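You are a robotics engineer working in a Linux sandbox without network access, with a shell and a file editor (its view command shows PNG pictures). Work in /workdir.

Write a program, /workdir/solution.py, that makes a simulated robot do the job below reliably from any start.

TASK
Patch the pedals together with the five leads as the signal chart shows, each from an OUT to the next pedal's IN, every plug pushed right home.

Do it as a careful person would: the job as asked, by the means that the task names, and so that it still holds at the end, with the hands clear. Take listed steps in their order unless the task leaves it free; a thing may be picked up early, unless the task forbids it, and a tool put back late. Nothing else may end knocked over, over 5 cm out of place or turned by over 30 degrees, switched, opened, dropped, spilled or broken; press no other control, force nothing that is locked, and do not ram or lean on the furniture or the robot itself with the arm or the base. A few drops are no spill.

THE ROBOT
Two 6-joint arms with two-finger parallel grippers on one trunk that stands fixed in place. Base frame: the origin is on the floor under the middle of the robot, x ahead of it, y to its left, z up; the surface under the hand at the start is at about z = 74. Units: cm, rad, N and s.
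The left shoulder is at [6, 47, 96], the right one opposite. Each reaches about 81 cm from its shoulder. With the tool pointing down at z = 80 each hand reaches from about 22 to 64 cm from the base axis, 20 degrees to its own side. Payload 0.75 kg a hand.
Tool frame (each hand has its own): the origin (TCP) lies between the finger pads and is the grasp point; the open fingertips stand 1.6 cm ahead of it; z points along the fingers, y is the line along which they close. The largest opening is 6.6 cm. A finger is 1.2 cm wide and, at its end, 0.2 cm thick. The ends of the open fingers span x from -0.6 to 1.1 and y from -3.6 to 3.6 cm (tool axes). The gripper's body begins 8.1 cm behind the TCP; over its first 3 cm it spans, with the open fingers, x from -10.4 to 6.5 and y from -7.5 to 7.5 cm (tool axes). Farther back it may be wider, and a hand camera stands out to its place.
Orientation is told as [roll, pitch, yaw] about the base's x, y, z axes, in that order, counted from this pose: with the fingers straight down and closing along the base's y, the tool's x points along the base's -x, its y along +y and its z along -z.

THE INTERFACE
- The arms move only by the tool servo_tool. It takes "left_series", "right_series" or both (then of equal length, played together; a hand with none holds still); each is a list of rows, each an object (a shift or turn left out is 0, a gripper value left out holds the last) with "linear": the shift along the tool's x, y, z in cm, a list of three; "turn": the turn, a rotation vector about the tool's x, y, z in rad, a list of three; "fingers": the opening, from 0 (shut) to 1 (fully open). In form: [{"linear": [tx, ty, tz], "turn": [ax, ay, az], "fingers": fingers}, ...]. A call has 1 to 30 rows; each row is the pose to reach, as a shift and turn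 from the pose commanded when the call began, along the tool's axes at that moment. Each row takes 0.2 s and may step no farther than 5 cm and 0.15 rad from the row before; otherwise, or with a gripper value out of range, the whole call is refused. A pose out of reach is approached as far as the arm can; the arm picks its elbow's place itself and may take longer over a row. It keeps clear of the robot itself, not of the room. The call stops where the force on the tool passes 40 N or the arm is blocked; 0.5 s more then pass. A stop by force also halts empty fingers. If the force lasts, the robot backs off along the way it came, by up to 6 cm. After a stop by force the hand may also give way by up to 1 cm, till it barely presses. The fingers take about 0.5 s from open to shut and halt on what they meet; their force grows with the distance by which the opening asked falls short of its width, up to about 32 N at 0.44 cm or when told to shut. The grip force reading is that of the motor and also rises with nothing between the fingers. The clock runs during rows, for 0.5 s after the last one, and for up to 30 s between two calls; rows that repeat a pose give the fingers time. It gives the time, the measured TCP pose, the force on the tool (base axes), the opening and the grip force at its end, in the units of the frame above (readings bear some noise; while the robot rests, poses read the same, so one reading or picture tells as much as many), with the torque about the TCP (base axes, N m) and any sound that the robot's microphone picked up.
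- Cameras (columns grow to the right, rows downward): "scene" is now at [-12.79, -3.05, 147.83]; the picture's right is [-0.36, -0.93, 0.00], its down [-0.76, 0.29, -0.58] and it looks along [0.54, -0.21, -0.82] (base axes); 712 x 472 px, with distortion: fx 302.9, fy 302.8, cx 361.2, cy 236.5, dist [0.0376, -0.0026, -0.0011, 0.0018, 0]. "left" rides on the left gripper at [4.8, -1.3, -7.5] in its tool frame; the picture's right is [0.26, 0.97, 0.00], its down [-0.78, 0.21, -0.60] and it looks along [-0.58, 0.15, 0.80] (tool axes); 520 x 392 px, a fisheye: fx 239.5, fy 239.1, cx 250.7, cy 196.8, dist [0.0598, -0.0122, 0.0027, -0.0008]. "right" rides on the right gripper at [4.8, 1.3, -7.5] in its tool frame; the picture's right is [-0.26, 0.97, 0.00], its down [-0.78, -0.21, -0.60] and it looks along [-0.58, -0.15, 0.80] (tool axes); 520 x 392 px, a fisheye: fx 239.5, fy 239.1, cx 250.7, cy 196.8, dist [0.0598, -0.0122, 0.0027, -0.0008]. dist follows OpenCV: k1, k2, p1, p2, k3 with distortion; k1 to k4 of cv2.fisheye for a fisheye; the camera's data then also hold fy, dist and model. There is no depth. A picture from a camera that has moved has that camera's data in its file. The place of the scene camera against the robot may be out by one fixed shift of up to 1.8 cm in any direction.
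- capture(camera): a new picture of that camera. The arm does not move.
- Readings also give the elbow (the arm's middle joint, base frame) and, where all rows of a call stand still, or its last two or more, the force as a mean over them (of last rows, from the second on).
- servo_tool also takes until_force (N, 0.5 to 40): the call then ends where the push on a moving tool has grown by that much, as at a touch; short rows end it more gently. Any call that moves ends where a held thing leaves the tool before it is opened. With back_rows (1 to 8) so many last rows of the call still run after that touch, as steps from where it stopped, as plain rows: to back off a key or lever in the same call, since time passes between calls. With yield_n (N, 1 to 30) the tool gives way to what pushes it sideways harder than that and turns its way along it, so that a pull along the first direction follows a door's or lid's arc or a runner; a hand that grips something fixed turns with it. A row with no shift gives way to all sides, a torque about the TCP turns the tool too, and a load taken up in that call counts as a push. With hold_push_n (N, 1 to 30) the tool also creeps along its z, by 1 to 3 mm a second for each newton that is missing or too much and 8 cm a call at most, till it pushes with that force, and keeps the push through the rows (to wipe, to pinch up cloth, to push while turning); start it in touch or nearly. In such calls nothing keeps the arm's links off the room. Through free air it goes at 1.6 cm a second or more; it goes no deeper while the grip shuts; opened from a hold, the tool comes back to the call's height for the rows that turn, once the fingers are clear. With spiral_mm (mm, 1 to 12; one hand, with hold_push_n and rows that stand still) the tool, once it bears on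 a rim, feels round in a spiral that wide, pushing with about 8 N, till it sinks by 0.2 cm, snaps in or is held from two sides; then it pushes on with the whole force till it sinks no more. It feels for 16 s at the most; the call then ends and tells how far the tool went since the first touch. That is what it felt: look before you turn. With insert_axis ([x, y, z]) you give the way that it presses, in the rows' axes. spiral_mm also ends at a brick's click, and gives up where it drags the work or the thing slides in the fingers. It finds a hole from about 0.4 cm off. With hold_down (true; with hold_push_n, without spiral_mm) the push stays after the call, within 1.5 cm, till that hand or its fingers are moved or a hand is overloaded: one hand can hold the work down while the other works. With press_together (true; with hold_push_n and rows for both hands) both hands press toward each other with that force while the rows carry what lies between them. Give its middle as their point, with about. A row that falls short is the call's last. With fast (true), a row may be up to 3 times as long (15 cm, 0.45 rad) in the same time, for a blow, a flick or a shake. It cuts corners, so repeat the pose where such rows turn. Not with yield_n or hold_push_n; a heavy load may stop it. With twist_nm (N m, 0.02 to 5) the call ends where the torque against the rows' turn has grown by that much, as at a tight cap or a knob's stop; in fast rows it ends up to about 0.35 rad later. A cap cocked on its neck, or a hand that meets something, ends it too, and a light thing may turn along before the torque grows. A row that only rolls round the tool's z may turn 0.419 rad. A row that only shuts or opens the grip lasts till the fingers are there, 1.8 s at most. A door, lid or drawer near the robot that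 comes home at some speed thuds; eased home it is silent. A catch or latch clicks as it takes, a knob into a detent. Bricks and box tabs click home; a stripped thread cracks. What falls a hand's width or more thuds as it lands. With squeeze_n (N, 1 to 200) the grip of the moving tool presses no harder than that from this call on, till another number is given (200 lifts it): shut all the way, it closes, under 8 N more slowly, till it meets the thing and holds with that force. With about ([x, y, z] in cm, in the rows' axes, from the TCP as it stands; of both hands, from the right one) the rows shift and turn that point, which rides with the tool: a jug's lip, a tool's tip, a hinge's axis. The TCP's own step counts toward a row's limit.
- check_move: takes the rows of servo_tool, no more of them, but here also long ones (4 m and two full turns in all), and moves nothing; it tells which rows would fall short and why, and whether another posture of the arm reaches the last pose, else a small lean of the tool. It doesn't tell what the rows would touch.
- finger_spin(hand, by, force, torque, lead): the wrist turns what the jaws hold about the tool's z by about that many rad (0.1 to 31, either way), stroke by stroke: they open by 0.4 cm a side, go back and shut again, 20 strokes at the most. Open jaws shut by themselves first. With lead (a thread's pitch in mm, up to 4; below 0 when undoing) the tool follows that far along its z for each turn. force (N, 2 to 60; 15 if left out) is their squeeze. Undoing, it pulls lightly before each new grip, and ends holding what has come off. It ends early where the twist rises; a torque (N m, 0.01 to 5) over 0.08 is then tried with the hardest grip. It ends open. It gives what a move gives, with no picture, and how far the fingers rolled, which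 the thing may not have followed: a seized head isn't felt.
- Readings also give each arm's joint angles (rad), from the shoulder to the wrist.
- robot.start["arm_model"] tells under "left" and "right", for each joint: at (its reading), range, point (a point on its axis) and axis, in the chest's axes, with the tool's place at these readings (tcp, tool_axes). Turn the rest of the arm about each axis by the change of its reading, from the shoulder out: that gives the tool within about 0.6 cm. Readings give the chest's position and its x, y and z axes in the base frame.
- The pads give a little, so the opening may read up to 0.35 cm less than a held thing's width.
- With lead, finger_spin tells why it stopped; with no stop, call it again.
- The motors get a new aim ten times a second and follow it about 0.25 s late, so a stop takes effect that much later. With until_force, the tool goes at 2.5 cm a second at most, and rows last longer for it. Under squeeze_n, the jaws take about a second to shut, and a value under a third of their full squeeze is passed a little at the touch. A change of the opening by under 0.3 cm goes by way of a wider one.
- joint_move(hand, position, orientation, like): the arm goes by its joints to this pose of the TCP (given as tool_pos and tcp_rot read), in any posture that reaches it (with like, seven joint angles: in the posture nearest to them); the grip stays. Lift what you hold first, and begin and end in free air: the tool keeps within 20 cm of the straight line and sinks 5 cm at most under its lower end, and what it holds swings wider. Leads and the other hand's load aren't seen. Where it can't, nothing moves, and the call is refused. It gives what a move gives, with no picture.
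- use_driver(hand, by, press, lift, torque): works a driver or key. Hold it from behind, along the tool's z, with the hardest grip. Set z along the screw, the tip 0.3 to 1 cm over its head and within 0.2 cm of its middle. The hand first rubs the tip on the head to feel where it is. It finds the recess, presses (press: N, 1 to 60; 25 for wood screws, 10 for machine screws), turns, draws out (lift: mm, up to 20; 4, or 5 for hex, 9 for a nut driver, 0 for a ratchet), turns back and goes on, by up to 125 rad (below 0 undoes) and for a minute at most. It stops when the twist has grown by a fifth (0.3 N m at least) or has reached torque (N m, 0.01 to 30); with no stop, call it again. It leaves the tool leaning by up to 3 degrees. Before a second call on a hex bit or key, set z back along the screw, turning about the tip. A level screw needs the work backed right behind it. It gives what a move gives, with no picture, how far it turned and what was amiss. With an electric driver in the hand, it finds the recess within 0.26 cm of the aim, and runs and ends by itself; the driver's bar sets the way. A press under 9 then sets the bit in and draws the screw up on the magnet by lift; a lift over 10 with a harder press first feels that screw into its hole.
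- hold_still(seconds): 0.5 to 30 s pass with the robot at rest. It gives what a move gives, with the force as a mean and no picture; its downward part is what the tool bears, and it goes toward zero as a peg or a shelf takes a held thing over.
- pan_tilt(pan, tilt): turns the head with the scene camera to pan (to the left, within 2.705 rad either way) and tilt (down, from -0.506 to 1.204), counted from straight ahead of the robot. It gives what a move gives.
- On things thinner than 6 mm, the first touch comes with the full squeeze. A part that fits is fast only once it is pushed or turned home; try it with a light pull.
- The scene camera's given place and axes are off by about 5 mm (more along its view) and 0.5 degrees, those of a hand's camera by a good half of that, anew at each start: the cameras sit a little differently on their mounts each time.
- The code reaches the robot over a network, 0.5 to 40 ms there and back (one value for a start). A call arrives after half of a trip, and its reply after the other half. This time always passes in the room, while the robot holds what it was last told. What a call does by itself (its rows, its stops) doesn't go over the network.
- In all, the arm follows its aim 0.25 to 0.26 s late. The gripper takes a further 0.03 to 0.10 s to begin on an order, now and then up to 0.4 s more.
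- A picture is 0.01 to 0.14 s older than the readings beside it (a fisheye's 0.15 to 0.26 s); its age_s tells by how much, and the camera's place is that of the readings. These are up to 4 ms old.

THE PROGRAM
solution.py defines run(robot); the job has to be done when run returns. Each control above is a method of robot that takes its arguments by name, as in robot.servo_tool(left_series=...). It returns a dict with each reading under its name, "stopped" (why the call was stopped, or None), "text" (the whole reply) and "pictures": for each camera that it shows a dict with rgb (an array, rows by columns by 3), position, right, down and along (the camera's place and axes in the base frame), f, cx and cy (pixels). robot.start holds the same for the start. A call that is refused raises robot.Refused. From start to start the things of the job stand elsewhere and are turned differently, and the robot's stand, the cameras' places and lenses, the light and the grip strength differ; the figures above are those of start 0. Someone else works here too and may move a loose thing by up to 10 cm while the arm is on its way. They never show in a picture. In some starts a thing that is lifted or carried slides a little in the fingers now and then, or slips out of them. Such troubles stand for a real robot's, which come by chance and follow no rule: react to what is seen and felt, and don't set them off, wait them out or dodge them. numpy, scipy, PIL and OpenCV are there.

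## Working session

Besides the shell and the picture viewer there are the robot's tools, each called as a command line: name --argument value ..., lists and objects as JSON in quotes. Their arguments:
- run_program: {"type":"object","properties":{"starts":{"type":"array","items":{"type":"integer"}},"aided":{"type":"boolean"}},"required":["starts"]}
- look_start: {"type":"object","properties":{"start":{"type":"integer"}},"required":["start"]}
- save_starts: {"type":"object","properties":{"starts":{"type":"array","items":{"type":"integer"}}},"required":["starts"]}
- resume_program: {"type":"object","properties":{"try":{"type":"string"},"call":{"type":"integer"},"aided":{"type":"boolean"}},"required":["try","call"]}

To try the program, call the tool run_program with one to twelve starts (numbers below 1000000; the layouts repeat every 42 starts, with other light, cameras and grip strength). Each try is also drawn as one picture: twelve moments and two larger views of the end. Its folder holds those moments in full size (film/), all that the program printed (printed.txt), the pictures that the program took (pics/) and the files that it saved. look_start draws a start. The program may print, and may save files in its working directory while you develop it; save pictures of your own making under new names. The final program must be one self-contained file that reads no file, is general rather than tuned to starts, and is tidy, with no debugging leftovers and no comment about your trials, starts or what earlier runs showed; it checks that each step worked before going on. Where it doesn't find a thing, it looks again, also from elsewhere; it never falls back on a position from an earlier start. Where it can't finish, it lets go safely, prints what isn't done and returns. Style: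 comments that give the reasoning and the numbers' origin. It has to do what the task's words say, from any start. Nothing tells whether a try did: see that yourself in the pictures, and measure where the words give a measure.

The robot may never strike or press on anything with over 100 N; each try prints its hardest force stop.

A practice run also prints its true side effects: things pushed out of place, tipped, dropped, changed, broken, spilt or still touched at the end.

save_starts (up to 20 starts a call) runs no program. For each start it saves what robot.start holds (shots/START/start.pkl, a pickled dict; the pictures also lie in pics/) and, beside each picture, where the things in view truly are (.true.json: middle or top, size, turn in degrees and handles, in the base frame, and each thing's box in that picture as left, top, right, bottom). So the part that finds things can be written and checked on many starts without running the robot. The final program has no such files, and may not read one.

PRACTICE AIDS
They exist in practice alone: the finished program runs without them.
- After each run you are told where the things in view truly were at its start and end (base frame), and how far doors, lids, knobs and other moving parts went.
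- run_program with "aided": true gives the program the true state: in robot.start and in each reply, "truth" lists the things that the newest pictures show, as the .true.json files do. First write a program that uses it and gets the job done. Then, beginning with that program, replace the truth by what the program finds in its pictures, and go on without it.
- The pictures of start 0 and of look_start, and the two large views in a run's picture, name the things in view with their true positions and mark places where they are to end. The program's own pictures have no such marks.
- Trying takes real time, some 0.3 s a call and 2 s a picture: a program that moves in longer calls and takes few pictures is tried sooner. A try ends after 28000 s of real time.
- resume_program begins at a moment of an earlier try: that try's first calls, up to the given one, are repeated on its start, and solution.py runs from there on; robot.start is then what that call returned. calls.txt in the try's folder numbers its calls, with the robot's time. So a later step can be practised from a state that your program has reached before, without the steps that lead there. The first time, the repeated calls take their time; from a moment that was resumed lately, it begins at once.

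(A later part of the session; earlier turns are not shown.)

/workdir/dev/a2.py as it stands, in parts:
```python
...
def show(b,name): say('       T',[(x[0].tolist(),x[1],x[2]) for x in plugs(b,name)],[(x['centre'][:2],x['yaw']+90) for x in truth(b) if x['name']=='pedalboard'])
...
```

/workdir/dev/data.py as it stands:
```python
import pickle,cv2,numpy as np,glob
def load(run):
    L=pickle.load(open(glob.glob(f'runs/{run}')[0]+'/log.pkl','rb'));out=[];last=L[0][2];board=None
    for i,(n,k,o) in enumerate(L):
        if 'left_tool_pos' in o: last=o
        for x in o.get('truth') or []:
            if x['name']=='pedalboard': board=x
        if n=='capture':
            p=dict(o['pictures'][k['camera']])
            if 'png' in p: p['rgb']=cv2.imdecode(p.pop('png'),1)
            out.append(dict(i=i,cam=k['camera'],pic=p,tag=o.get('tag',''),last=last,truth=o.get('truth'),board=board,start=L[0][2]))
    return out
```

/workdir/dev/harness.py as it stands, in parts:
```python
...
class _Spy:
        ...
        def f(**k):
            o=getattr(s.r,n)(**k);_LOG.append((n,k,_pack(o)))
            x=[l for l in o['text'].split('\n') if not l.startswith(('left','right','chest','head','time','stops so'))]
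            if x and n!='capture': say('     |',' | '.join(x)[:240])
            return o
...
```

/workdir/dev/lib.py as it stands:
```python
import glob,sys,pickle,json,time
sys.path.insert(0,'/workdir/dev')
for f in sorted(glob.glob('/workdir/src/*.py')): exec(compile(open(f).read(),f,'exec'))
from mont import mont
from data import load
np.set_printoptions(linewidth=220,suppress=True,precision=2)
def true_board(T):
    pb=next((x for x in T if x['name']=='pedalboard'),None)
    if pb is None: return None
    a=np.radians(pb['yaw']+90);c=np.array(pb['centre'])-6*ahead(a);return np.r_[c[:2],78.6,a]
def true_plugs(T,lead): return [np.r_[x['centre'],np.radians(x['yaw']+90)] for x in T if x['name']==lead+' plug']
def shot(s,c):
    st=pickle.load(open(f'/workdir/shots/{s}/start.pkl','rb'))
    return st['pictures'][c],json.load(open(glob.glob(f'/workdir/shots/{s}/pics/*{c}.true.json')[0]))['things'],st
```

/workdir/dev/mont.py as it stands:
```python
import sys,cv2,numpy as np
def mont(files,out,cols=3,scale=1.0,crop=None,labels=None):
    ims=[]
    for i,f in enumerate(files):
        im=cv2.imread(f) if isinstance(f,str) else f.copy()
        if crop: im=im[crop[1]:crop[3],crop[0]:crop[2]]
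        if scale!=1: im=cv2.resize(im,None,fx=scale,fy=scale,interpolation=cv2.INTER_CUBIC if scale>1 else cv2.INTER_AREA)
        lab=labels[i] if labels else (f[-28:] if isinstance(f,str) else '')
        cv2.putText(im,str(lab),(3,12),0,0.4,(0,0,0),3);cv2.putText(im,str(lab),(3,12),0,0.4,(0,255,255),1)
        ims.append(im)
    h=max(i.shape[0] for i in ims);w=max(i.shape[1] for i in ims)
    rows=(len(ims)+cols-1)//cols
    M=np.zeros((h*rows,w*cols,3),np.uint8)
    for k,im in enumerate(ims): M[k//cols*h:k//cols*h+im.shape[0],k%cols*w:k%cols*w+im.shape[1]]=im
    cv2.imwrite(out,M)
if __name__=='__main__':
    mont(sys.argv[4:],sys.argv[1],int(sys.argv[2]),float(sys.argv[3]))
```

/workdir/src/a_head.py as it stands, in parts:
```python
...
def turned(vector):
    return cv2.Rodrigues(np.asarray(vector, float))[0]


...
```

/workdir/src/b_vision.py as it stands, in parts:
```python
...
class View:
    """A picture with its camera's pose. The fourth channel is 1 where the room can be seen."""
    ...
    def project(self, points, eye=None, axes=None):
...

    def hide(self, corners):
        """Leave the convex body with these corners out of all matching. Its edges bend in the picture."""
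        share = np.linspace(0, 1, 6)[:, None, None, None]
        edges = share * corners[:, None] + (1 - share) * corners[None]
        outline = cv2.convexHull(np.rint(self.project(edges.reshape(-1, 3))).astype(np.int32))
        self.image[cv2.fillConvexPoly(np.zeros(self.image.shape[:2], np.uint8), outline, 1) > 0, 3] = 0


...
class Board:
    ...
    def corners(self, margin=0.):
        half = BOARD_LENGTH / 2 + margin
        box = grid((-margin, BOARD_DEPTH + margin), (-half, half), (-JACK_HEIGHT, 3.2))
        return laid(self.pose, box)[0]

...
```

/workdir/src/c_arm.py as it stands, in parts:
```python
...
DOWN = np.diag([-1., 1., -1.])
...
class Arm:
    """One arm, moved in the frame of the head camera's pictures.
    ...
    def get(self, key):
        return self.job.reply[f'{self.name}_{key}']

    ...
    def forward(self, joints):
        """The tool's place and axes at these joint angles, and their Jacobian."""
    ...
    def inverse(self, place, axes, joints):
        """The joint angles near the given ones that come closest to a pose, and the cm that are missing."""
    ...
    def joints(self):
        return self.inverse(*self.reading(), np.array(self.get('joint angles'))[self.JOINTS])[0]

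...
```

```bash
cd /workdir && cat > tmp/t.py <<'E'
import sys;sys.path.insert(0,'dev')
from lib import *
ims=[]
for s,h in((100,'left'),(101,'right')):
    D=[d for d in load(f'014_start{s}') if d['cam']==h][:3]
    for d in (D[0],D[1],D[2]):
        im=((d['pic']['rgb']/255)**.6*255).astype(np.uint8)[...,::-1].copy()
        for x in range(0,520,20):
            for y in range(0,392,20): im[y,x]=(0,255,255) if x%100 or y%100 else (0,0,255)
        ims.append(im)
    p=np.array(d['last'][h+'_tool_pos']);R=Rotation.from_euler('xyz',d['last'][h+'_tcp_rot']).as_matrix()@DOWN;v=View(d['pic'])
    print((v.eye-p)@R,(R.T@v.axes).T.round(3).tolist(),[d['pic'][k] for k in('f','cx','cy')],[d['last'][h+'_opening'] for d in D])
mont(ims,'tmp/a.png',3,1.2,crop=(0,80,520,392),labels=['']*9)
for s in range(100,108):
    o=[]
    for h in('left','right'):
        d=[d for d in load(f'014_start{s}') if d['cam']==h][0];p=np.array(d['last'][h+'_tool_pos']);R=Rotation.from_euler('xyz',d['last'][h+'_tcp_rot']).as_matrix()@DOWN;v=View(d['pic'])
        yy,xx=np.nonzero(cv2.blur(d['pic']['rgb'].max(2),(3,3))<5);r=np.hypot(xx-d['pic']['cx'],yy-d['pic']['cy'])
        o+=[(v.eye-p)@R,round(d['pic']['f']),round(np.percentile(r,1))]
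    print(*o)
E
python3 tmp/t.py; cut -c1-250 runs/014_start100/say.txt | head -24
```

```text
[ 4.84 -1.3  -7.4 ] [[0.257, 0.966, -0.001], [-0.776, 0.205, -0.597], [-0.577, 0.154, 0.802]] [239.5, 250.7, 196.8] [6.62, 3.0, 1.2]
[ 4.78  1.26 -7.61] [[-0.255, 0.967, -0.001], [-0.776, -0.206, -0.596], [-0.577, -0.152, 0.803]] [239.5, 250.7, 196.8] [6.59, 3.02, 1.19]
[ 4.85 -1.29 -7.39] 240 284 [ 4.84  1.26 -7.56] 240 285
[ 4.76 -1.22 -7.34] 240 285 [ 4.79  1.26 -7.62] 240 285
[ 4.8  -1.22 -7.37] 240 285 [ 4.78  1.28 -7.53] 240 282
[ 4.79 -1.26 -7.41] 240 262 [ 4.76  1.27 -7.58] 240 286
[ 4.81 -1.22 -7.36] 240 285 [ 4.78  1.31 -7.61] 240 285
[ 4.85 -1.33 -7.38] 240 285 [ 4.86  1.24 -7.57] 240 282
[ 4.78 -1.21 -7.37] 240 262 [ 4.78  1.3  -7.62] 240 285
[ 4.81 -1.3  -7.37] 240 285 [ 4.83  1.24 -7.59] 240 286
1 left to [ 33  44 100] err [-0.12  0.09 -0.24] rot [ 0.   0.5 -0.1] dq [-4.  3.  5.  1.  0. -6.] way [-1 -1  1 -1 -1 -1] c [ 5. -5. -5. -3.  2.  7.] w [ 2. 16.  6.  4.  4.  3.] F [11. -2.  4.] 
2 right to [ 33 -44 100] err [-0.08  0.07 -0.01] rot [0.3 0.3 0.1] dq [-1.  1. -0.  6.  4. -4.] way [-1 -1  1  0 -1 -1] c [ 3. -2. -1. -1. -1.  6.] w [ 2. 15.  7.  4.  4.  3.] F [13.  3.  4.] 
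12 left to [41.7 25.3 88.6] err [-0.13  0.08 -0.19] rot [0.1 0.2 0.1] dq [ 1.  1.  5. -4. -1.  7.] way [ 1  1 -1 -1 -1  1] c [ 3. -7. -7.  2.  4.  1.] w [ 1. 15.  7.  4.  3.  1.] F [-8.  7.  3.] 
13 left to [41.7 25.3 88.6] err [ 0.05 -0.1   0.07] rot [-0.3  0.   0.3] dq [ 1.  1. -4.  5.  1.  4.] way [-1 -1 -1  1  0 -1] c [ 2. -7. -5. -1.  4.  1.] w [ 2. 14.  6.  2.  3.  1.] F [-1.  0. -4.] 
14 left to [41.7 25.3 88.6] err [ 0.08 -0.15  0.08] rot [-0.2 -0.3 -0.1] dq [ 2.  1. -2. -8. -3.  9.] way [-1 -1  1 -1  0 -1] c [ 1. -8. -5.  3.  4. -5.] w [ 3. 15.  7.  2.  3.  4.] F [ 8. -9. -2.] 
16 left to [36.  11.6 90.6] err [ 0.06  0.26 -0.11] rot [0.6 0.2 0.3] dq [ -2.   0.  -0.  15.  10. -16.] way [ 1  1 -1 -1 -1  1] c [ 1. -9. -4. -9. -3.  8.] w [ 3. 14.  7.  3.  4.  5.] F [-6. 11.  2.] 
17 left to [36.  11.6 90.6] err [ 0.05 -0.12  0.05] rot [-0.2 -0.3  0. ] dq [  2.   2.  -2. -19.   0.  20.] way [ 1  0  0 -1 -1  1] c [-0. -9. -4.  2. -3. -4.] w [ 3. 14.  7.  2.  4.  4.] F [-5.  9.  3.] 
18 left to [36.  11.6 90.6] err [ 0.03 -0.07 -0.05] rot [ 0.2 -0.1 -0.4] dq [-0.  3. -2. -3. -2. -4.] way [-1 -1  1  1  0 -1] c [  0. -11.  -2.   3.  -3.  -2.] w [ 2. 16.  8.  3.  4.  2.] F [  6. -12.  -1.] 
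20 left to [41.4 19.8 82.6] err [-0.16 -0.09 -0.08] rot [-0.2 -0.   0. ] dq [ 3. -0.  5.  0. -8.  5.] way [-1  1 -1  1  1 -1] c [ -2. -12.  -6.   2.   1.  -5.] w [ 2. 16.  8.  3.  7.  2.] F [-12.   8.   3.] 
21 left to [41.4 19.8 82.6] err [0.03 0.04 0.02] rot [-0.2  0.1  0. ] dq [ -3.  -1.   0.  10.  -1. -10.] way [-1  0 -1  0  1 -1] c [  0. -12.  -6.   2.   1.   1.] w [ 2. 16.  8.  3.  7.  1.] F [-10.   8.   2.] 
22 left to [41.4 19.8 82.6] err [0.05 0.03 0.03] rot [-0.2  0.1  0.1] dq [ -3.  -1.  -0.  11.  -2. -10.] way [ 1  1  0 -1  0  1] c [  3. -10.  -6.  -4.   1.   7.] w [ 4. 16.  8.  8.  7.  7.] F [-7.  7.  2.] 
24 left to [38.5 19.9 94.6] err [-0.16 -0.05 -0.18] rot [ 0.3  0.6 -0.1] dq [ 2.  5. -2.  5.  8. -2.] way [ 1 -1 -1  1  1 -1] c [  0. -13.  -3.  -9.  -7.  10.] w [ 4. 17.  8.  7.  6.  6.] F [  2.   0. -10.] 
25 left to [ 33  44 100] err [-0.    0.27  0.06] rot [ 0.  -0.5  0.1] dq [-9. -7.  5. -1. -6. -7.] way [-1 -1 -1 -1  1 -1] c [10. -4. -6. -6. -2. 17.] w [ 3. 16.  8.  7.  7.  6.] F [ 1. -1. -9.] 
33 right to [40.  -6.6 88.6] err [-0.13 -0.23 -0.37] rot [-0.4  0.5 -0.2] dq [-1.  3.  6.  7.  1. -3.] way [ 1  1 -1 -1  1  1] c [ 2. -7. -3. -4. -4.  6.] w [ 2. 14.  7.  4.  3.  3.] F [ -8. -16.   0.] 
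34 right to [40.  -6.6 88.6] err [ 0.   -0.02 -0.01] rot [-0.2 -0.1 -0. ] dq [ 1.  1. -1. -3.  3.  1.] way [ 1 -1 -1 -1  0  0] c [ 1. -6. -3. -2. -4.  6.] w [ 2. 13.  7.  4.  3.  3.] F [-3. -9. -5.] 
36 right to [35.7  7.6 90.6] err [-0.02 -0.03 -0.25] rot [-0.4  0.1 -0.2] dq [ 1.  6. -4.  1.  6. -0.] way [ 1  1 -1 -1 -1  1] c [ -0. -12.   2.  -1.  -6.   5.] w [ 2. 12.  7.  4.  4.  3.] F [ -6. -14.   1.] 
37 right to [35.7  7.6 90.6] err [-0.02  0.01 -0.28] rot [-0.3  0.  -0. ] dq [ 1.  6. -3. -1.  3. -0.] way [-1 -1  1  0 -1  0] c [ -1. -16.   2.  -1.  -7.   5.] w [ 2. 16.  7.  4.  5.  3.] F [ 6. 17. -1.] 
38 right to [35.7  7.6 90.6] err [-0.01 -0.07 -0.38] rot [-0.1  0.1 -0.1] dq [-0.  4.  4. -3. -3.  6.] way [-1 -1  1  0 -1  0] c [ -1. -18.  -0.  -1.  -5.   5.] w [ 2. 17.  6.  4.  4.  3.] F [ 5. 19. -3.] 
40 right to [40.3 -1.1 82.6] err [-0.09  0.04  0.27] rot [ 0.2 -0.1 -0. ] dq [ 1. -7.  4.  1. -1.  2.] way [-1  1  1  1  1 -1] c [ -1. -13.  -5.  -3.  -5.   5.] w [ 2. 17.  6.  3.  4.  3.] F [-3. -3.  3.] 
41 right to [40.3 -1.1 82.6] err [-0.05 -0.03 -0.07] rot [-0.2  0.1  0. ] dq [ 1.  2. -1.  1.  4. -2.] way [-1  1 -1  0  0  0] c [ -1. -14.  -4.  -3.  -5.   5.] w [ 2. 17.  5.  3.  4.  3.] F [-12. -17.   2.] 
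42 right to [40.3 -1.1 82.6] err [ 0.04  0.04 -0.04] rot [ 0.2 -0.   0.1] dq [-1.  0.  1.  1. -5. -1.] way [-1 -1  1  0 -1  0] c [ -1. -14.  -5.  -3.   0.   5.] w [ 2. 17.  5.  3.  4.  3.] F [ 8. 15. -5.] 
44 right to [37.3 -1.1 94.6] err [ 0.06 -0.2  -0.58] rot [-0.8  0.4 -0.4] dq [-2. 11. -1. -2.  8.  4.] way [ 1 -1 -1  1  1 -1] c [  0. -22.  -3.  -2.  -5.   2.] w [ 2. 18.  5.  3.  2.  3.] F [-0. -1. -9.] 
45 right to [ 33 -44 100] err [0.17 0.12 0.6 ] rot [ 0.5 -1.5  0. ] dq [ -1. -16.  -5.   6.  -5.  -2.] way [-1 -1 -1 -1  1 -1] c [ 3. -5. -3. -2. -3.  6.] w [ 2. 16.  5.  3.  2.  2.] F [ 6.  2. -3.] 
```

View /workdir/tmp/a.png

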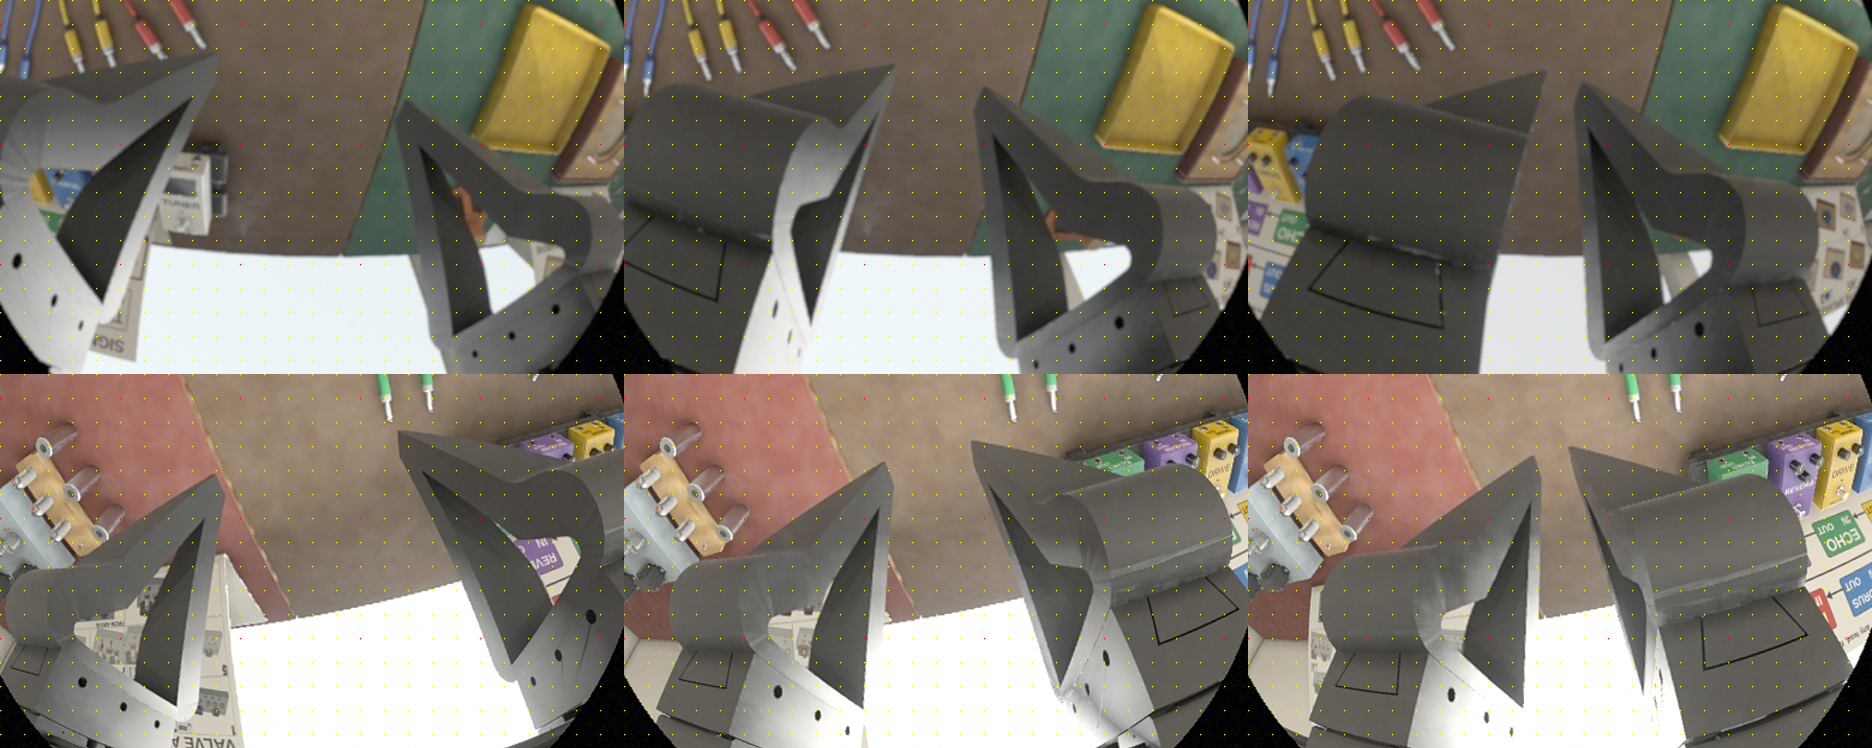

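```bash
cd /workdir && cat > tmp/t.py <<'E'
import sys;sys.path.insert(0,'dev')
from lib import *
say=lambda *a:None
class J:pass
for s in(100,101):
  for h in('left',):
    for d in [d for d in load(f'014_start{s}') if d['cam']==h][2:]:
        p=np.array(d['last'][h+'_tool_pos']);R=Rotation.from_euler('xyz',d['last'][h+'_tcp_rot']).as_matrix()@DOWN;v=View(d['pic'])
        j=J();j.reply=d['start'];A=Arm(j,h);j.reply=d['last'];q=np.array(A.get('joint angles'))[A.JOINTS]
        print(s,(v.eye-p)@R,v.eye-p-R@[4.8,-1.3,-7.5],(R.T@v.axes)[:,2].round(4).tolist(),'fk',A.forward(q)[0]-p,((A.joints()-q)*1e3).round(1),q)
X=[]
for s in range(100,108):
    L=pickle.load(open(f'runs/014_start{s}/log.pkl','rb'));j=J();j.reply=L[0][2];AR={h:Arm(j,h) for h in('left','right')}
    for n,k,o in L[1:]:
        if n!='servo_tool':continue
        h=list(k)[0].split('_')[0];A=AR[h];q0=A.joints();j.reply=o;p0,R0=A.command;Q=[];q=A.inverse(p0,R0,q0)[0]
        for r in k[h+'_series']:
            A.command=(p0+R0@r['linear'],R0@turned(r['turn']));q=A.inverse(*A.command,q)[0];Q.append(q)
        q1=A.joints();p=A.forward(q1)[0];R=A.forward(q1)[1];lag=q-q1;wr=p-20*R[:,2]
        if len(Q)>6:
            for i in range(3):
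                w=np.sign(Q[-1][i]-Q[-6][i])
                if abs(q1[i]-q0[i])>.03 and w==np.sign(q1[i]-q0[i]): X.append((s,A.side,i,w,np.hypot(*(wr-A.pivots[1])[:2]),np.hypot(*(p-A.pivots[1])[:2]),lag[i]*1e3))
X=np.array(X)
for i in range(3):
  for w in(1,-1):
    Y=X[(X[:,2]==i)&(X[:,3]==w)];Aa=np.c_[np.ones(len(Y)),(Y[:,4]-40)/20];c=np.linalg.lstsq(Aa,Y[:,6],rcond=None)[0]
    print(i,w,len(Y),c,'res',(Y[:,6]-Aa@c).std().round(1),'reach',Y[:,4].min().round(),Y[:,4].max().round(),[round((Y[:,6]-Aa@c)[Y[:,0]==s].mean()) for s in range(100,108) if (Y[:,0]==s).any()])
E
python3 tmp/t.py
```

```text
100 [ 4.84 -1.3  -7.4 ] [-0.04  0.   -0.1 ] [-0.5767, 0.1537, 0.8024] fk [-0.04  0.01  0.02] [-0.6  0.5  0.1  0.9 -2.1 -0.5] [ 0.11 -0.27  2.06  0.    1.35  0.1 ]
100 [ 4.9  -1.31 -7.39] [-0.02 -0.01 -0.14] [-0.5775, 0.1517, 0.8022] fk [0.02 0.02 0.01] [ 1.   0.5 -0.6  1.2  1.4 -0.2] [ 0.72  0.13  2.17 -0.86  0.48  1.36]
100 [ 4.92 -1.26 -7.43] [-0.05  0.01 -0.14] [-0.5773, 0.1523, 0.8022] fk [0.   0.04 0.06] [ 0.8  2.5 -2.   2.5  1.5 -0.8] [ 1.    0.17  2.09 -1.03  0.36  1.75]
100 [ 4.87 -1.28 -7.38] [-0.02 -0.   -0.14] [-0.5778, 0.1529, 0.8018] fk [0.02 0.07 0.03] [ 1.   1.5 -1.3  2.9 -0.1 -0.9] [ 0.68  0.35  2.   -0.17  0.41  0.8 ]
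101 [ 4.77 -1.24 -7.36] [ 0.03  0.06 -0.14] [-0.577, 0.154, 0.8021] fk [0.02 0.03 0.  ] [ 0.3 -0.1  0.1  1.2  0.8 -0.8] [ 0.11 -0.27  2.06  0.01  1.35  0.1 ]
101 [ 4.83 -1.25 -7.37] [ 0.04  0.06 -0.12] [-0.5775, 0.1526, 0.802] fk [-0.01 -0.04  0.01] [-0.4  0.1 -0.   0.6  1.3  0.5] [ 1.05  0.27  1.96 -0.81  0.8   1.66]
101 [ 4.84 -1.21 -7.37] [ 0.06  0.05 -0.15] [-0.5767, 0.1525, 0.8026] fk [ 0.03  0.04 -0.08] [ 0.9 -1.1 -0.4 -1.   0.4  2.1] [ 1.25  0.41  1.72 -0.91  0.69  1.86]
101 [ 4.81 -1.2  -7.36] [ 0.03  0.07 -0.15] [-0.5779, 0.1533, 0.8017] fk [ 0.06 -0.02  0.04] [ 0.9  0.2  1.   0.   0.6 -0.1] [ 0.97  0.46  1.81 -0.39  0.59  1.35]
0 1 48 [ 2.82 -2.86] res 1.6 reach 32.0 52.0 [1, 0, -1, 1, 0, 0, 0, 0]
0 -1 48 [-1.44 -5.98] res 2.7 reach 27.0 51.0 [0, -1, 1, -1, 1, 0, 0, 1]
1 1 47 [ 3.44 -1.55] res 2.6 reach 32.0 52.0 [1, 1, 0, -2, 0, 0, -1, 1]
1 -1 43 [-31.43 -17.64] res 2.0 reach 27.0 49.0 [-1, 2, 0, -1, 1, -1, 0, 0]
2 1 20 [ 1.62 -0.95] res 2.5 reach 27.0 51.0 [1, -1, 1, -2, 0, 3, 0, 0]
2 -1 53 [-11.11   7.  ] res 3.6 reach 34.0 52.0 [0, 0, 2, 1, -1, 0, -1, -2]
```

```bash
cd /workdir && cat > tmp/t.py <<'E'
import sys;sys.path.insert(0,'dev')
from lib import *
DATA=[]
for s in range(100,108):
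  for h in('left','right'):
    D=[d for d in load(f'014_start{s}') if d['cam']==h][:3];V=[View(d['pic']) for d in D]
    d=D[0];R=Rotation.from_euler('xyz',d['last'][h+'_tcp_rot']).as_matrix()@DOWN
    v=V[0];v.axes=R.T@v.axes;v.eye=np.array([4.8,-1.3 if h=='left' else 1.3,-7.5])
    df=[np.clip(np.linalg.norm(cv2.GaussianBlur(V[0].image-V[k].image,None,1)[...,:3],axis=-1)/.12-.2,0,1) for k in(1,2)]
    DATA.append((v,[d['last'][h+'_opening'] for d in D],df,D))
K=np.linspace(0,1,4)[:,None,None,None]
def mask(v,op,S,sh):
    m=np.zeros((392,520),np.uint8)
    for sg in(1,-1):
        C=np.array([[(x,sg*(op/2+y),z) for x in(xf,xr) for y in(0,w)] for z,xf,xr,w in S])
        for a,b in zip(C,C[1:]):
            c=np.vstack([a,b]);P=(K*c[:,None]+(1-K)*c[None]).reshape(-1,3)
            cv2.fillConvexPoly(m,cv2.convexHull((v.project(P-sh)*8).astype(np.int32)),255,cv2.LINE_AA,3)
    return m.astype(np.float32)/255
def sc(D,S,sh):
    v,op,df,_=D;m=[mask(v,o,S,sh) for o in op]
    return sum((np.abs(m[0]-m[k+1])*(df[k]-.45)+m[0]*m[k+1]*(df[k]*.0+.12)).sum() for k in(0,1))
S=np.array([(1.6,-.6,.6,.2),(-2.2,-.9,2.2,1.6),(-3.2,-1,3,2.6),(-4.6,-1.1,3,2.6),(-8,-1.3,2.5,3.2)]);SH=np.zeros((16,3))
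def cd(f,x,step,idx):
    b=f(x)
    for i in idx:
        for d in(step,-step):
            moved=False
            while True:
                y=x.copy();y[i]+=d;v=f(y)
                if v>b:x,b,moved=y,v,True
                else:break
            if moved:break
    return x,b
for step in(.2,.1,.1,.05,.05,.03):
    for i,D in enumerate(DATA):
        for _ in range(2):SH[i],b=cd(lambda x:sc(D,S,x),SH[i],step,range(3))
    m=SH.mean(0)*[1,0,1];SH-=m;S[:,0]-=m[2];S[:,1:3]-=m[0]
    S,b=cd(lambda x:sum(sc(D,x,sh) for D,sh in list(zip(DATA,SH))[::2]),S,step,[(i,j) for i in range(5) for j in range(4)]);print(step,b,m,flush=True)
print(S,SH.T,sep='\n');pickle.dump((S,SH),open('tmp/fing.pkl','wb'))
ims=[]
for i in(0,3,6):
  for k in(0,1,2):
    v,op,df,D=DATA[i];im=((D[k]['pic']['rgb']/255)**.6*255).astype(np.uint8)[...,::-1].copy()
    cv2.drawContours(im,cv2.findContours((mask(v,op[k],S,SH[i])>.5).astype(np.uint8),0,1)[0],-1,(0,0,255),1);ims.append(im)
mont(ims,'tmp/a.png',3,1,crop=(0,100,520,392),labels=['']*9)
E
time python3 tmp/t.py
```

```text
0.2 586970.7 [-0.21 -0.    0.05]
0.1 617902.0 [0.07 0.   0.12]
0.1 625056.25 [-0.16  0.    0.09]
0.05 628578.25 [-0.06  0.    0.04]
0.05 634414.8 [-0.01  0.   -0.01]
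0.03 636437.6 [-0.02  0.    0.  ]
[[  2.83   1.09   1.15   0.7 ]
 [ -4.02   3.25   2.46   2.01]
 [ -6.29   0.38   3.68   1.52]
 [ -6.74   1.12   2.78   0.67]
 [-10.34  -0.97   2.83   4.81]]
[[ 0.93  0.97 -2.22 -0.08  1.18  0.38 -3.57  1.    1.22  1.35  1.07  1.03 -1.77  1.15 -3.47  0.82]
 [ 0.28 -0.28  0.6  -0.77  0.65 -0.6   1.4  -0.55  0.4  -0.45  0.41 -0.63  0.4  -0.3   1.76 -0.58]
 [-0.19 -0.19  0.23 -0.46 -0.19  2.46 -0.94 -0.41 -0.26 -0.37 -0.21 -0.22  1.71 -0.06 -0.93 -0.01]]
real	1m7.407s
user	1m6.800s
sys	0m0.466s
```

```bash
cd /workdir && cat > tmp/t2.py <<'E'
import sys;sys.path.insert(0,'dev')
from lib import *
def view(s,h):
    d=[d for d in load(f'014_start{s}') if d['cam']==h][0];R=Rotation.from_euler('xyz',d['last'][h+'_tcp_rot']).as_matrix()@DOWN
    v=View(d['pic']);v.axes=R.T@v.axes;v.eye=np.array([4.8,-1.3 if h=='left' else 1.3,-7.5]);return v
V=[view(100,'left'),view(101,'right')];OP=[6.6,3.0,1.2]
# (vertex, camera, side, picture, montage x, y)
O=[('tr',0,-1,0,216,54),('tf',0,-1,0,214,85),('tr',0,1,0,404,100),('tf',0,1,0,394,122),('tr',0,-1,1,893,65),('tr',0,1,1,984,86),('tf',0,1,1,976,108),('tr',0,-1,2,1546,70),('tr',0,1,2,1580,81),('tf',0,1,2,1575,103),
('bf',0,1,1,998,345),('bf',0,1,2,1590,345),('bf',0,1,0,432,340),
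('tr',1,-1,0,215,473),('tf',1,-1,0,224,492),('tr',1,1,0,398,430),('tf',1,1,0,399,455),('tr',1,-1,1,886,462),('tf',1,-1,1,893,482),('tr',1,1,1,971,441),('tr',1,-1,2,1535,456),('tf',1,-1,2,1541,476),('tr',1,1,2,1569,446),('bf',1,-1,0,194,708),('bf',1,-1,1,877,712),('bf',1,-1,2,1538,714),
('bi',0,-1,1,800,112),('bi',0,-1,2,1533,130),('bi',0,1,1,1120,182),('bi',0,1,2,1700,170),('bi',0,1,0,550,198),
('bo',0,-1,1,678,86),('bo',0,-1,2,1365,96),('bo',0,1,1,1205,188),('bo',0,1,2,1795,180),
('ko',0,-1,2,1308,232),('ko',0,1,1,1212,275),('ko',0,1,2,1812,268),('ki',0,-1,1,772,245),('ki',0,-1,2,1492,265),('ki',0,1,1,1150,290),('ki',0,1,2,1742,288),
('eo',0,-1,2,1262,320),('eo',0,1,1,1228,318),('eo',0,1,2,1830,315),('wo',0,-1,1,750,100),('wo',0,-1,2,1426,104),('wo',0,1,1,1092,160),('wo',0,1,2,1680,152)]
N=sorted({o[0] for o in O})
def f(x):
    r=[]
    for n,c,sg,k,u,w in O:
        P=x[6+3*N.index(n):][:3].copy();P[1]=sg*(P[1]+OP[k]/2)
        r+=list(V[c].project(P-x[3*c:3*c+3])-[(u-624*k)/1.2,(w-374*c)/1.2+80])
    t=x[6+3*N.index('tr'):][:3];g=x[6+3*N.index('tf'):][:3]
    return np.r_[r,(t-[.6,0,1.6])*[1,20,30],(g-[-.6,0,1.6])*[30,20,1]]
r=least_squares(f,np.r_[np.zeros(6),np.tile([0,0,-1.],len(N))],loss='soft_l1');print(r.x[:6])
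for i,n in enumerate(N):print(n,r.x[6+3*i:][:3],np.abs(np.array([r.fun[2*j:2*j+2] for j,o in enumerate(O) if o[0]==n])).max().round(1))
E
python3 tmp/t2.py
```

```text
[-0.9  -0.18  0.3  -0.6  -0.36  0.01]
bf [-2.99  0.7  -5.46] 2.9
bi [ 1.92  0.73 -4.4 ] 17.7
bo [ 2.24  2.44 -4.78] 7.4
eo [ 1.53  2.54 -6.94] 13.5
ki [ 1.55  0.77 -5.97] 9.9
ko [ 1.67  2.43 -6.14] 10.0
tf [-0.6   0.01  1.52] 5.8
tr [0.26 0.02 1.6 ] 1.7
wo [ 0.07  2.92 -1.45] 14.9
```

```bash
cd /workdir && python3 - <<'E'
s=open('tmp/t.py').read()
s=s.replace("for y in(0,w)] for z,xf,xr,w in S]","for y in(wi,w)] for z,xf,xr,wi,w in S]")
s=s.replace("sum((np.abs(m[0]-m[k+1])*(df[k]-.45)+m[0]*m[k+1]*(df[k]*.0+.12)).sum() for k in(0,1))","sum((np.abs(m[0]-m[k+1])*(df[k]-.45)+m[0]*m[k+1]*np.maximum(df[k]-.45,0))[:ROWS].sum() for k in(0,1))")
s=s.replace("S=np.array([(1.6,-.6,.6,.2),(-2.2,-.9,2.2,1.6),(-3.2,-1,3,2.6),(-4.6,-1.1,3,2.6),(-8,-1.3,2.5,3.2)])","ROWS=330;S=np.array([(1.6,.2,1.1,0,.15),(-2.6,-1.2,1.8,.4,2.4),(-4.4,-1.85,3,.65,2.45),(-8,-2.6,1.9,.75,2.7)])")
s=s.replace("    m=SH.mean(0)*[1,0,1];SH-=m;S[:,0]-=m[2];S[:,1:3]-=m[0]\n","    m=SH.mean(0)\n")
s=s.replace("[(i,j) for i in range(5) for j in range(4)]","[(0,1),(0,4)]+[(i,j) for i in range(1,4) for j in range(1,5)]").replace("(.2,.1,.1,.05,.05,.03)","(.1,.1,.05,.05,.03,.03)")
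open('tmp/t.py','w').write(s)
E
time python3 tmp/t.py
```

```text
0.1 596387.1 [-0.14 -0.05 -0.03]
0.1 610308.4 [-0.54 -0.04 -0.01]
0.05 613134.8 [-0.76 -0.03 -0.02]
0.05 613711.5 [-0.78 -0.04 -0.02]
0.03 614079.6 [-0.78 -0.03 -0.02]
0.03 614312.0 [-0.79 -0.03 -0.02]
[[ 1.6  -3.02  1.1   0.    0.17]
 [-2.6  -5.57  1.85  0.96  2.35]
 [-4.4  -5.83  2.92  0.85  3.98]
 [-8.   -1.65  2.    0.72  1.45]]
[[-0.13  0.1  -2.86 -2.53  0.5   0.22 -1.73  0.1   0.55  0.81  0.26 -2.63 -2.9   0.35 -2.88  0.1 ]
 [-0.25  0.45 -0.3  -0.14  0.25  0.1   0.3  -0.2  -0.1   0.18 -0.12 -0.1  -0.52  0.27 -0.2  -0.1 ]
 [ 0.36  0.52  0.47 -0.12 -0.25  0.39 -0.28  0.   -0.28 -0.5  -0.15 -0.49  0.18  0.28 -0.47  0.  ]]
real	0m56.503s
user	0m56.047s
sys	0m0.392s
```

```bash
cd /workdir && python3 - <<'E'
p='src/b_vision.py';s=open(p).read()
s=s.replace('''    def hide(self, corners):
        """Leave the convex body with these corners out of all matching. Its edges bend in the picture."""
        share = np.linspace(0, 1, 6)[:, None, None, None]
        edges = share * corners[:, None] + (1 - share) * corners[None]
        outline = cv2.convexHull(np.rint(self.project(edges.reshape(-1, 3))).astype(np.int32))
        self.image[cv2.fillConvexPoly(np.zeros(self.image.shape[:2], np.uint8), outline, 1) > 0, 3] = 0
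''','''    def silhouette(self, corners):
        """The pixels that the convex body with these corners covers. Its edges bend in the picture."""
        share = np.linspace(0, 1, 6)[:, None, None, None]
        edges = share * corners[:, None] + (1 - share) * corners[None]
        outline = cv2.convexHull(np.rint(8 * self.project(edges.reshape(-1, 3))).astype(np.int32))
        return cv2.fillConvexPoly(np.zeros(self.image.shape[:2], np.uint8), outline, 1, shift=3)

    def hide(self, corners):
        self.image[self.silhouette(corners) > 0, 3] = 0
''')
s+='''
# ---------------------------------------------------------------- the fingers

# Cuts through a finger as its camera sees it, in tool axes: z, from x to x, and from y to y beyond the pad.
FINGER = ((1.6, .2, 1.1, 0, .17), (-2.6, -1.2, 1.85, .4, 2.35), (-4.4, -1.85, 3., .65, 2.5), (-8, -2.6, 2., .75, 2.8))


def finger_pieces(opening, side):
    cuts = [[(x, side * (opening / 2 + y), z) for x in (front, back) for y in (inner, outer)]
            for z, front, back, inner, outer in FINGER]
    return [np.array(lower + upper) for lower, upper in zip(cuts, cuts[1:])]


def camera_shift(views, openings):
    """How far a hand's camera truly sits from its given place, or None if the fingertips don't show.

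    The two views, in tool axes, differ only in the opening, so their difference shows four fingertips.
    """
    change = cv2.GaussianBlur(views[0].image - views[1].image, None, .8)
    change = np.tanh(np.linalg.norm(change, axis=-1) / .15)
    view, tips, seen = views[0], [], []
    for opening, side in itertools.product(openings, (1, -1)):
        tips.append((FINGER[0][2], side * opening / 2, FINGER[0][0]))
        pixel = view.project(np.array(tips[-1]))
        u, v = np.rint(pixel).astype(int)
        wedge = cv2.GaussianBlur(np.float32(view.silhouette(finger_pieces(opening, side)[0])), None, 1)
        fit = cv2.matchTemplate(change[v - 42:v + 52, u - 52:u + 52], wedge[v - 12:v + 22, u - 22:u + 22],
                                cv2.TM_CCOEFF_NORMED)
        seen.append(pixel + cv2.minMaxLoc(cv2.resize(fit, None, fx=4, fy=4, interpolation=cv2.INTER_CUBIC))[3]
                    / np.array(4) - 30.375)
    result = least_squares(lambda shift: (view.project(np.array(tips) - shift) - seen).ravel(), np.zeros(3))
    say('fingers', result.x, result.fun.round(1))  #D
    return result.x if np.abs(result.fun).max() < 2.5 else None

'''
open(p,'w').write(s)
E
cat > tmp/t.py <<'E'
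import sys;sys.path.insert(0,'dev')
import lib;from lib import *
lib.say=print
ims=[];SH=[]
for s in range(100,108):
  for h in('left','right'):
    D=[d for d in load(f'014_start{s}') if d['cam']==h][:3];V=[View(d['pic']) for d in D]
    d=D[0];R=Rotation.from_euler('xyz',d['last'][h+'_tcp_rot']).as_matrix()@DOWN
    for v in V: v.axes=R.T@v.axes;v.eye=np.array([4.8,-1.3 if h=='left' else 1.3,-7.5])
    op=[d['last'][h+'_opening'] for d in D];sh=camera_shift([V[0],V[2]],[op[0],op[2]])
    if sh is None: continue
    SH.append(sh)
    if s in(100,102,105) and (h=='left')==(s!=102):
      for k in range(3):
        im=((D[k]['pic']['rgb']/255)**.6*255).astype(np.uint8)[...,::-1].copy();v=V[k];v.eye=v.eye+sh
        for sg in(1,-1):
            for c in finger_pieces(op[k],sg): v.hide(c)
        cv2.drawContours(im,cv2.findContours((v.image[...,3]<.5).astype(np.uint8),0,1)[0],-1,(0,0,255),1);ims.append(im)
print(np.mean(SH,0),np.std(SH,0))
mont(ims,'tmp/a.png',3,1,crop=(0,100,520,392),labels=['']*9)
E
time python3 tmp/t.py
```

```text
fingers [-0.11 -0.19  0.3 ] [-0.8  0.8 -0.3 -0.3  0.6  0.3  0.4 -0.7]
fingers [ 0.44  0.5  -0.33] [ 0.1 -0.1  0.5  0.9  0.  -0.8 -0.5  0.1]
fingers [-0.25 -0.04  0.51] [-0.6  2.4 -0.2  1.3  0.2 -0.6  0.5 -3. ]
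fingers [ 0.25 -0.31  0.03] [ 0.6  0.3  0.7  1.7 -1.4 -0.9  0.3 -1.1]
fingers [ 0.55  0.3  -0.18] [-0.5  1.3 -0.2  0.6  0.5 -0.8  0.1 -1. ]
fingers [0.32 0.08 0.19] [ 0.7  1.   0.7  1.3 -1.2 -1.3 -0.1 -0.9]
fingers [ 0.34  0.35 -0.5 ] [ 0.  -1.1 -0.3  1.1  0.5 -0.3 -0.2  0.2]
fingers [ 0.26 -0.23 -0.37] [-0.1 -0.2  0.1  0.3  0.5  0.2 -0.5 -0.2]
fingers [ 0.55 -0.04 -0.17] [-0.2  0.3 -0.  -0.4  0.   0.2  0.1 -0.1]
fingers [ 0.9   0.15 -0.54] [ 0.3  0.8  0.4  1.5 -0.6 -1.2 -0.1 -1. ]
fingers [ 0.3  -0.12 -0.24] [-0.5  0.4 -0.3  0.2  0.5 -0.1  0.2 -0.5]
fingers [ 0.35 -0.19 -0.06] [ 0.5  1.2  0.3  0.9 -1.  -0.5  0.2 -1.6]
fingers [-0.26 -0.24  0.54] [-1.5  1.7 -1.5  1.8  0.2 -1.2  2.5 -2.3]
fingers [ 0.5   0.24 -0.07] [-0.1 -0.7  0.5  1.5 -0.2 -1.  -0.   0.4]
fingers [ 0.56 -0.01 -0.35] [-0.4  2.3  0.2  0.5  0.2 -0.9 -0.1 -1.8]
fingers [ 0.2  -0.15 -0.26] [ 0.1 -0.4  0.7  1.6 -0.3 -0.5 -0.3 -0.6]
[ 0.34  0.01 -0.13] [0.27 0.24 0.29]
real	0m4.854s
user	0m4.399s
sys	0m0.376s
```

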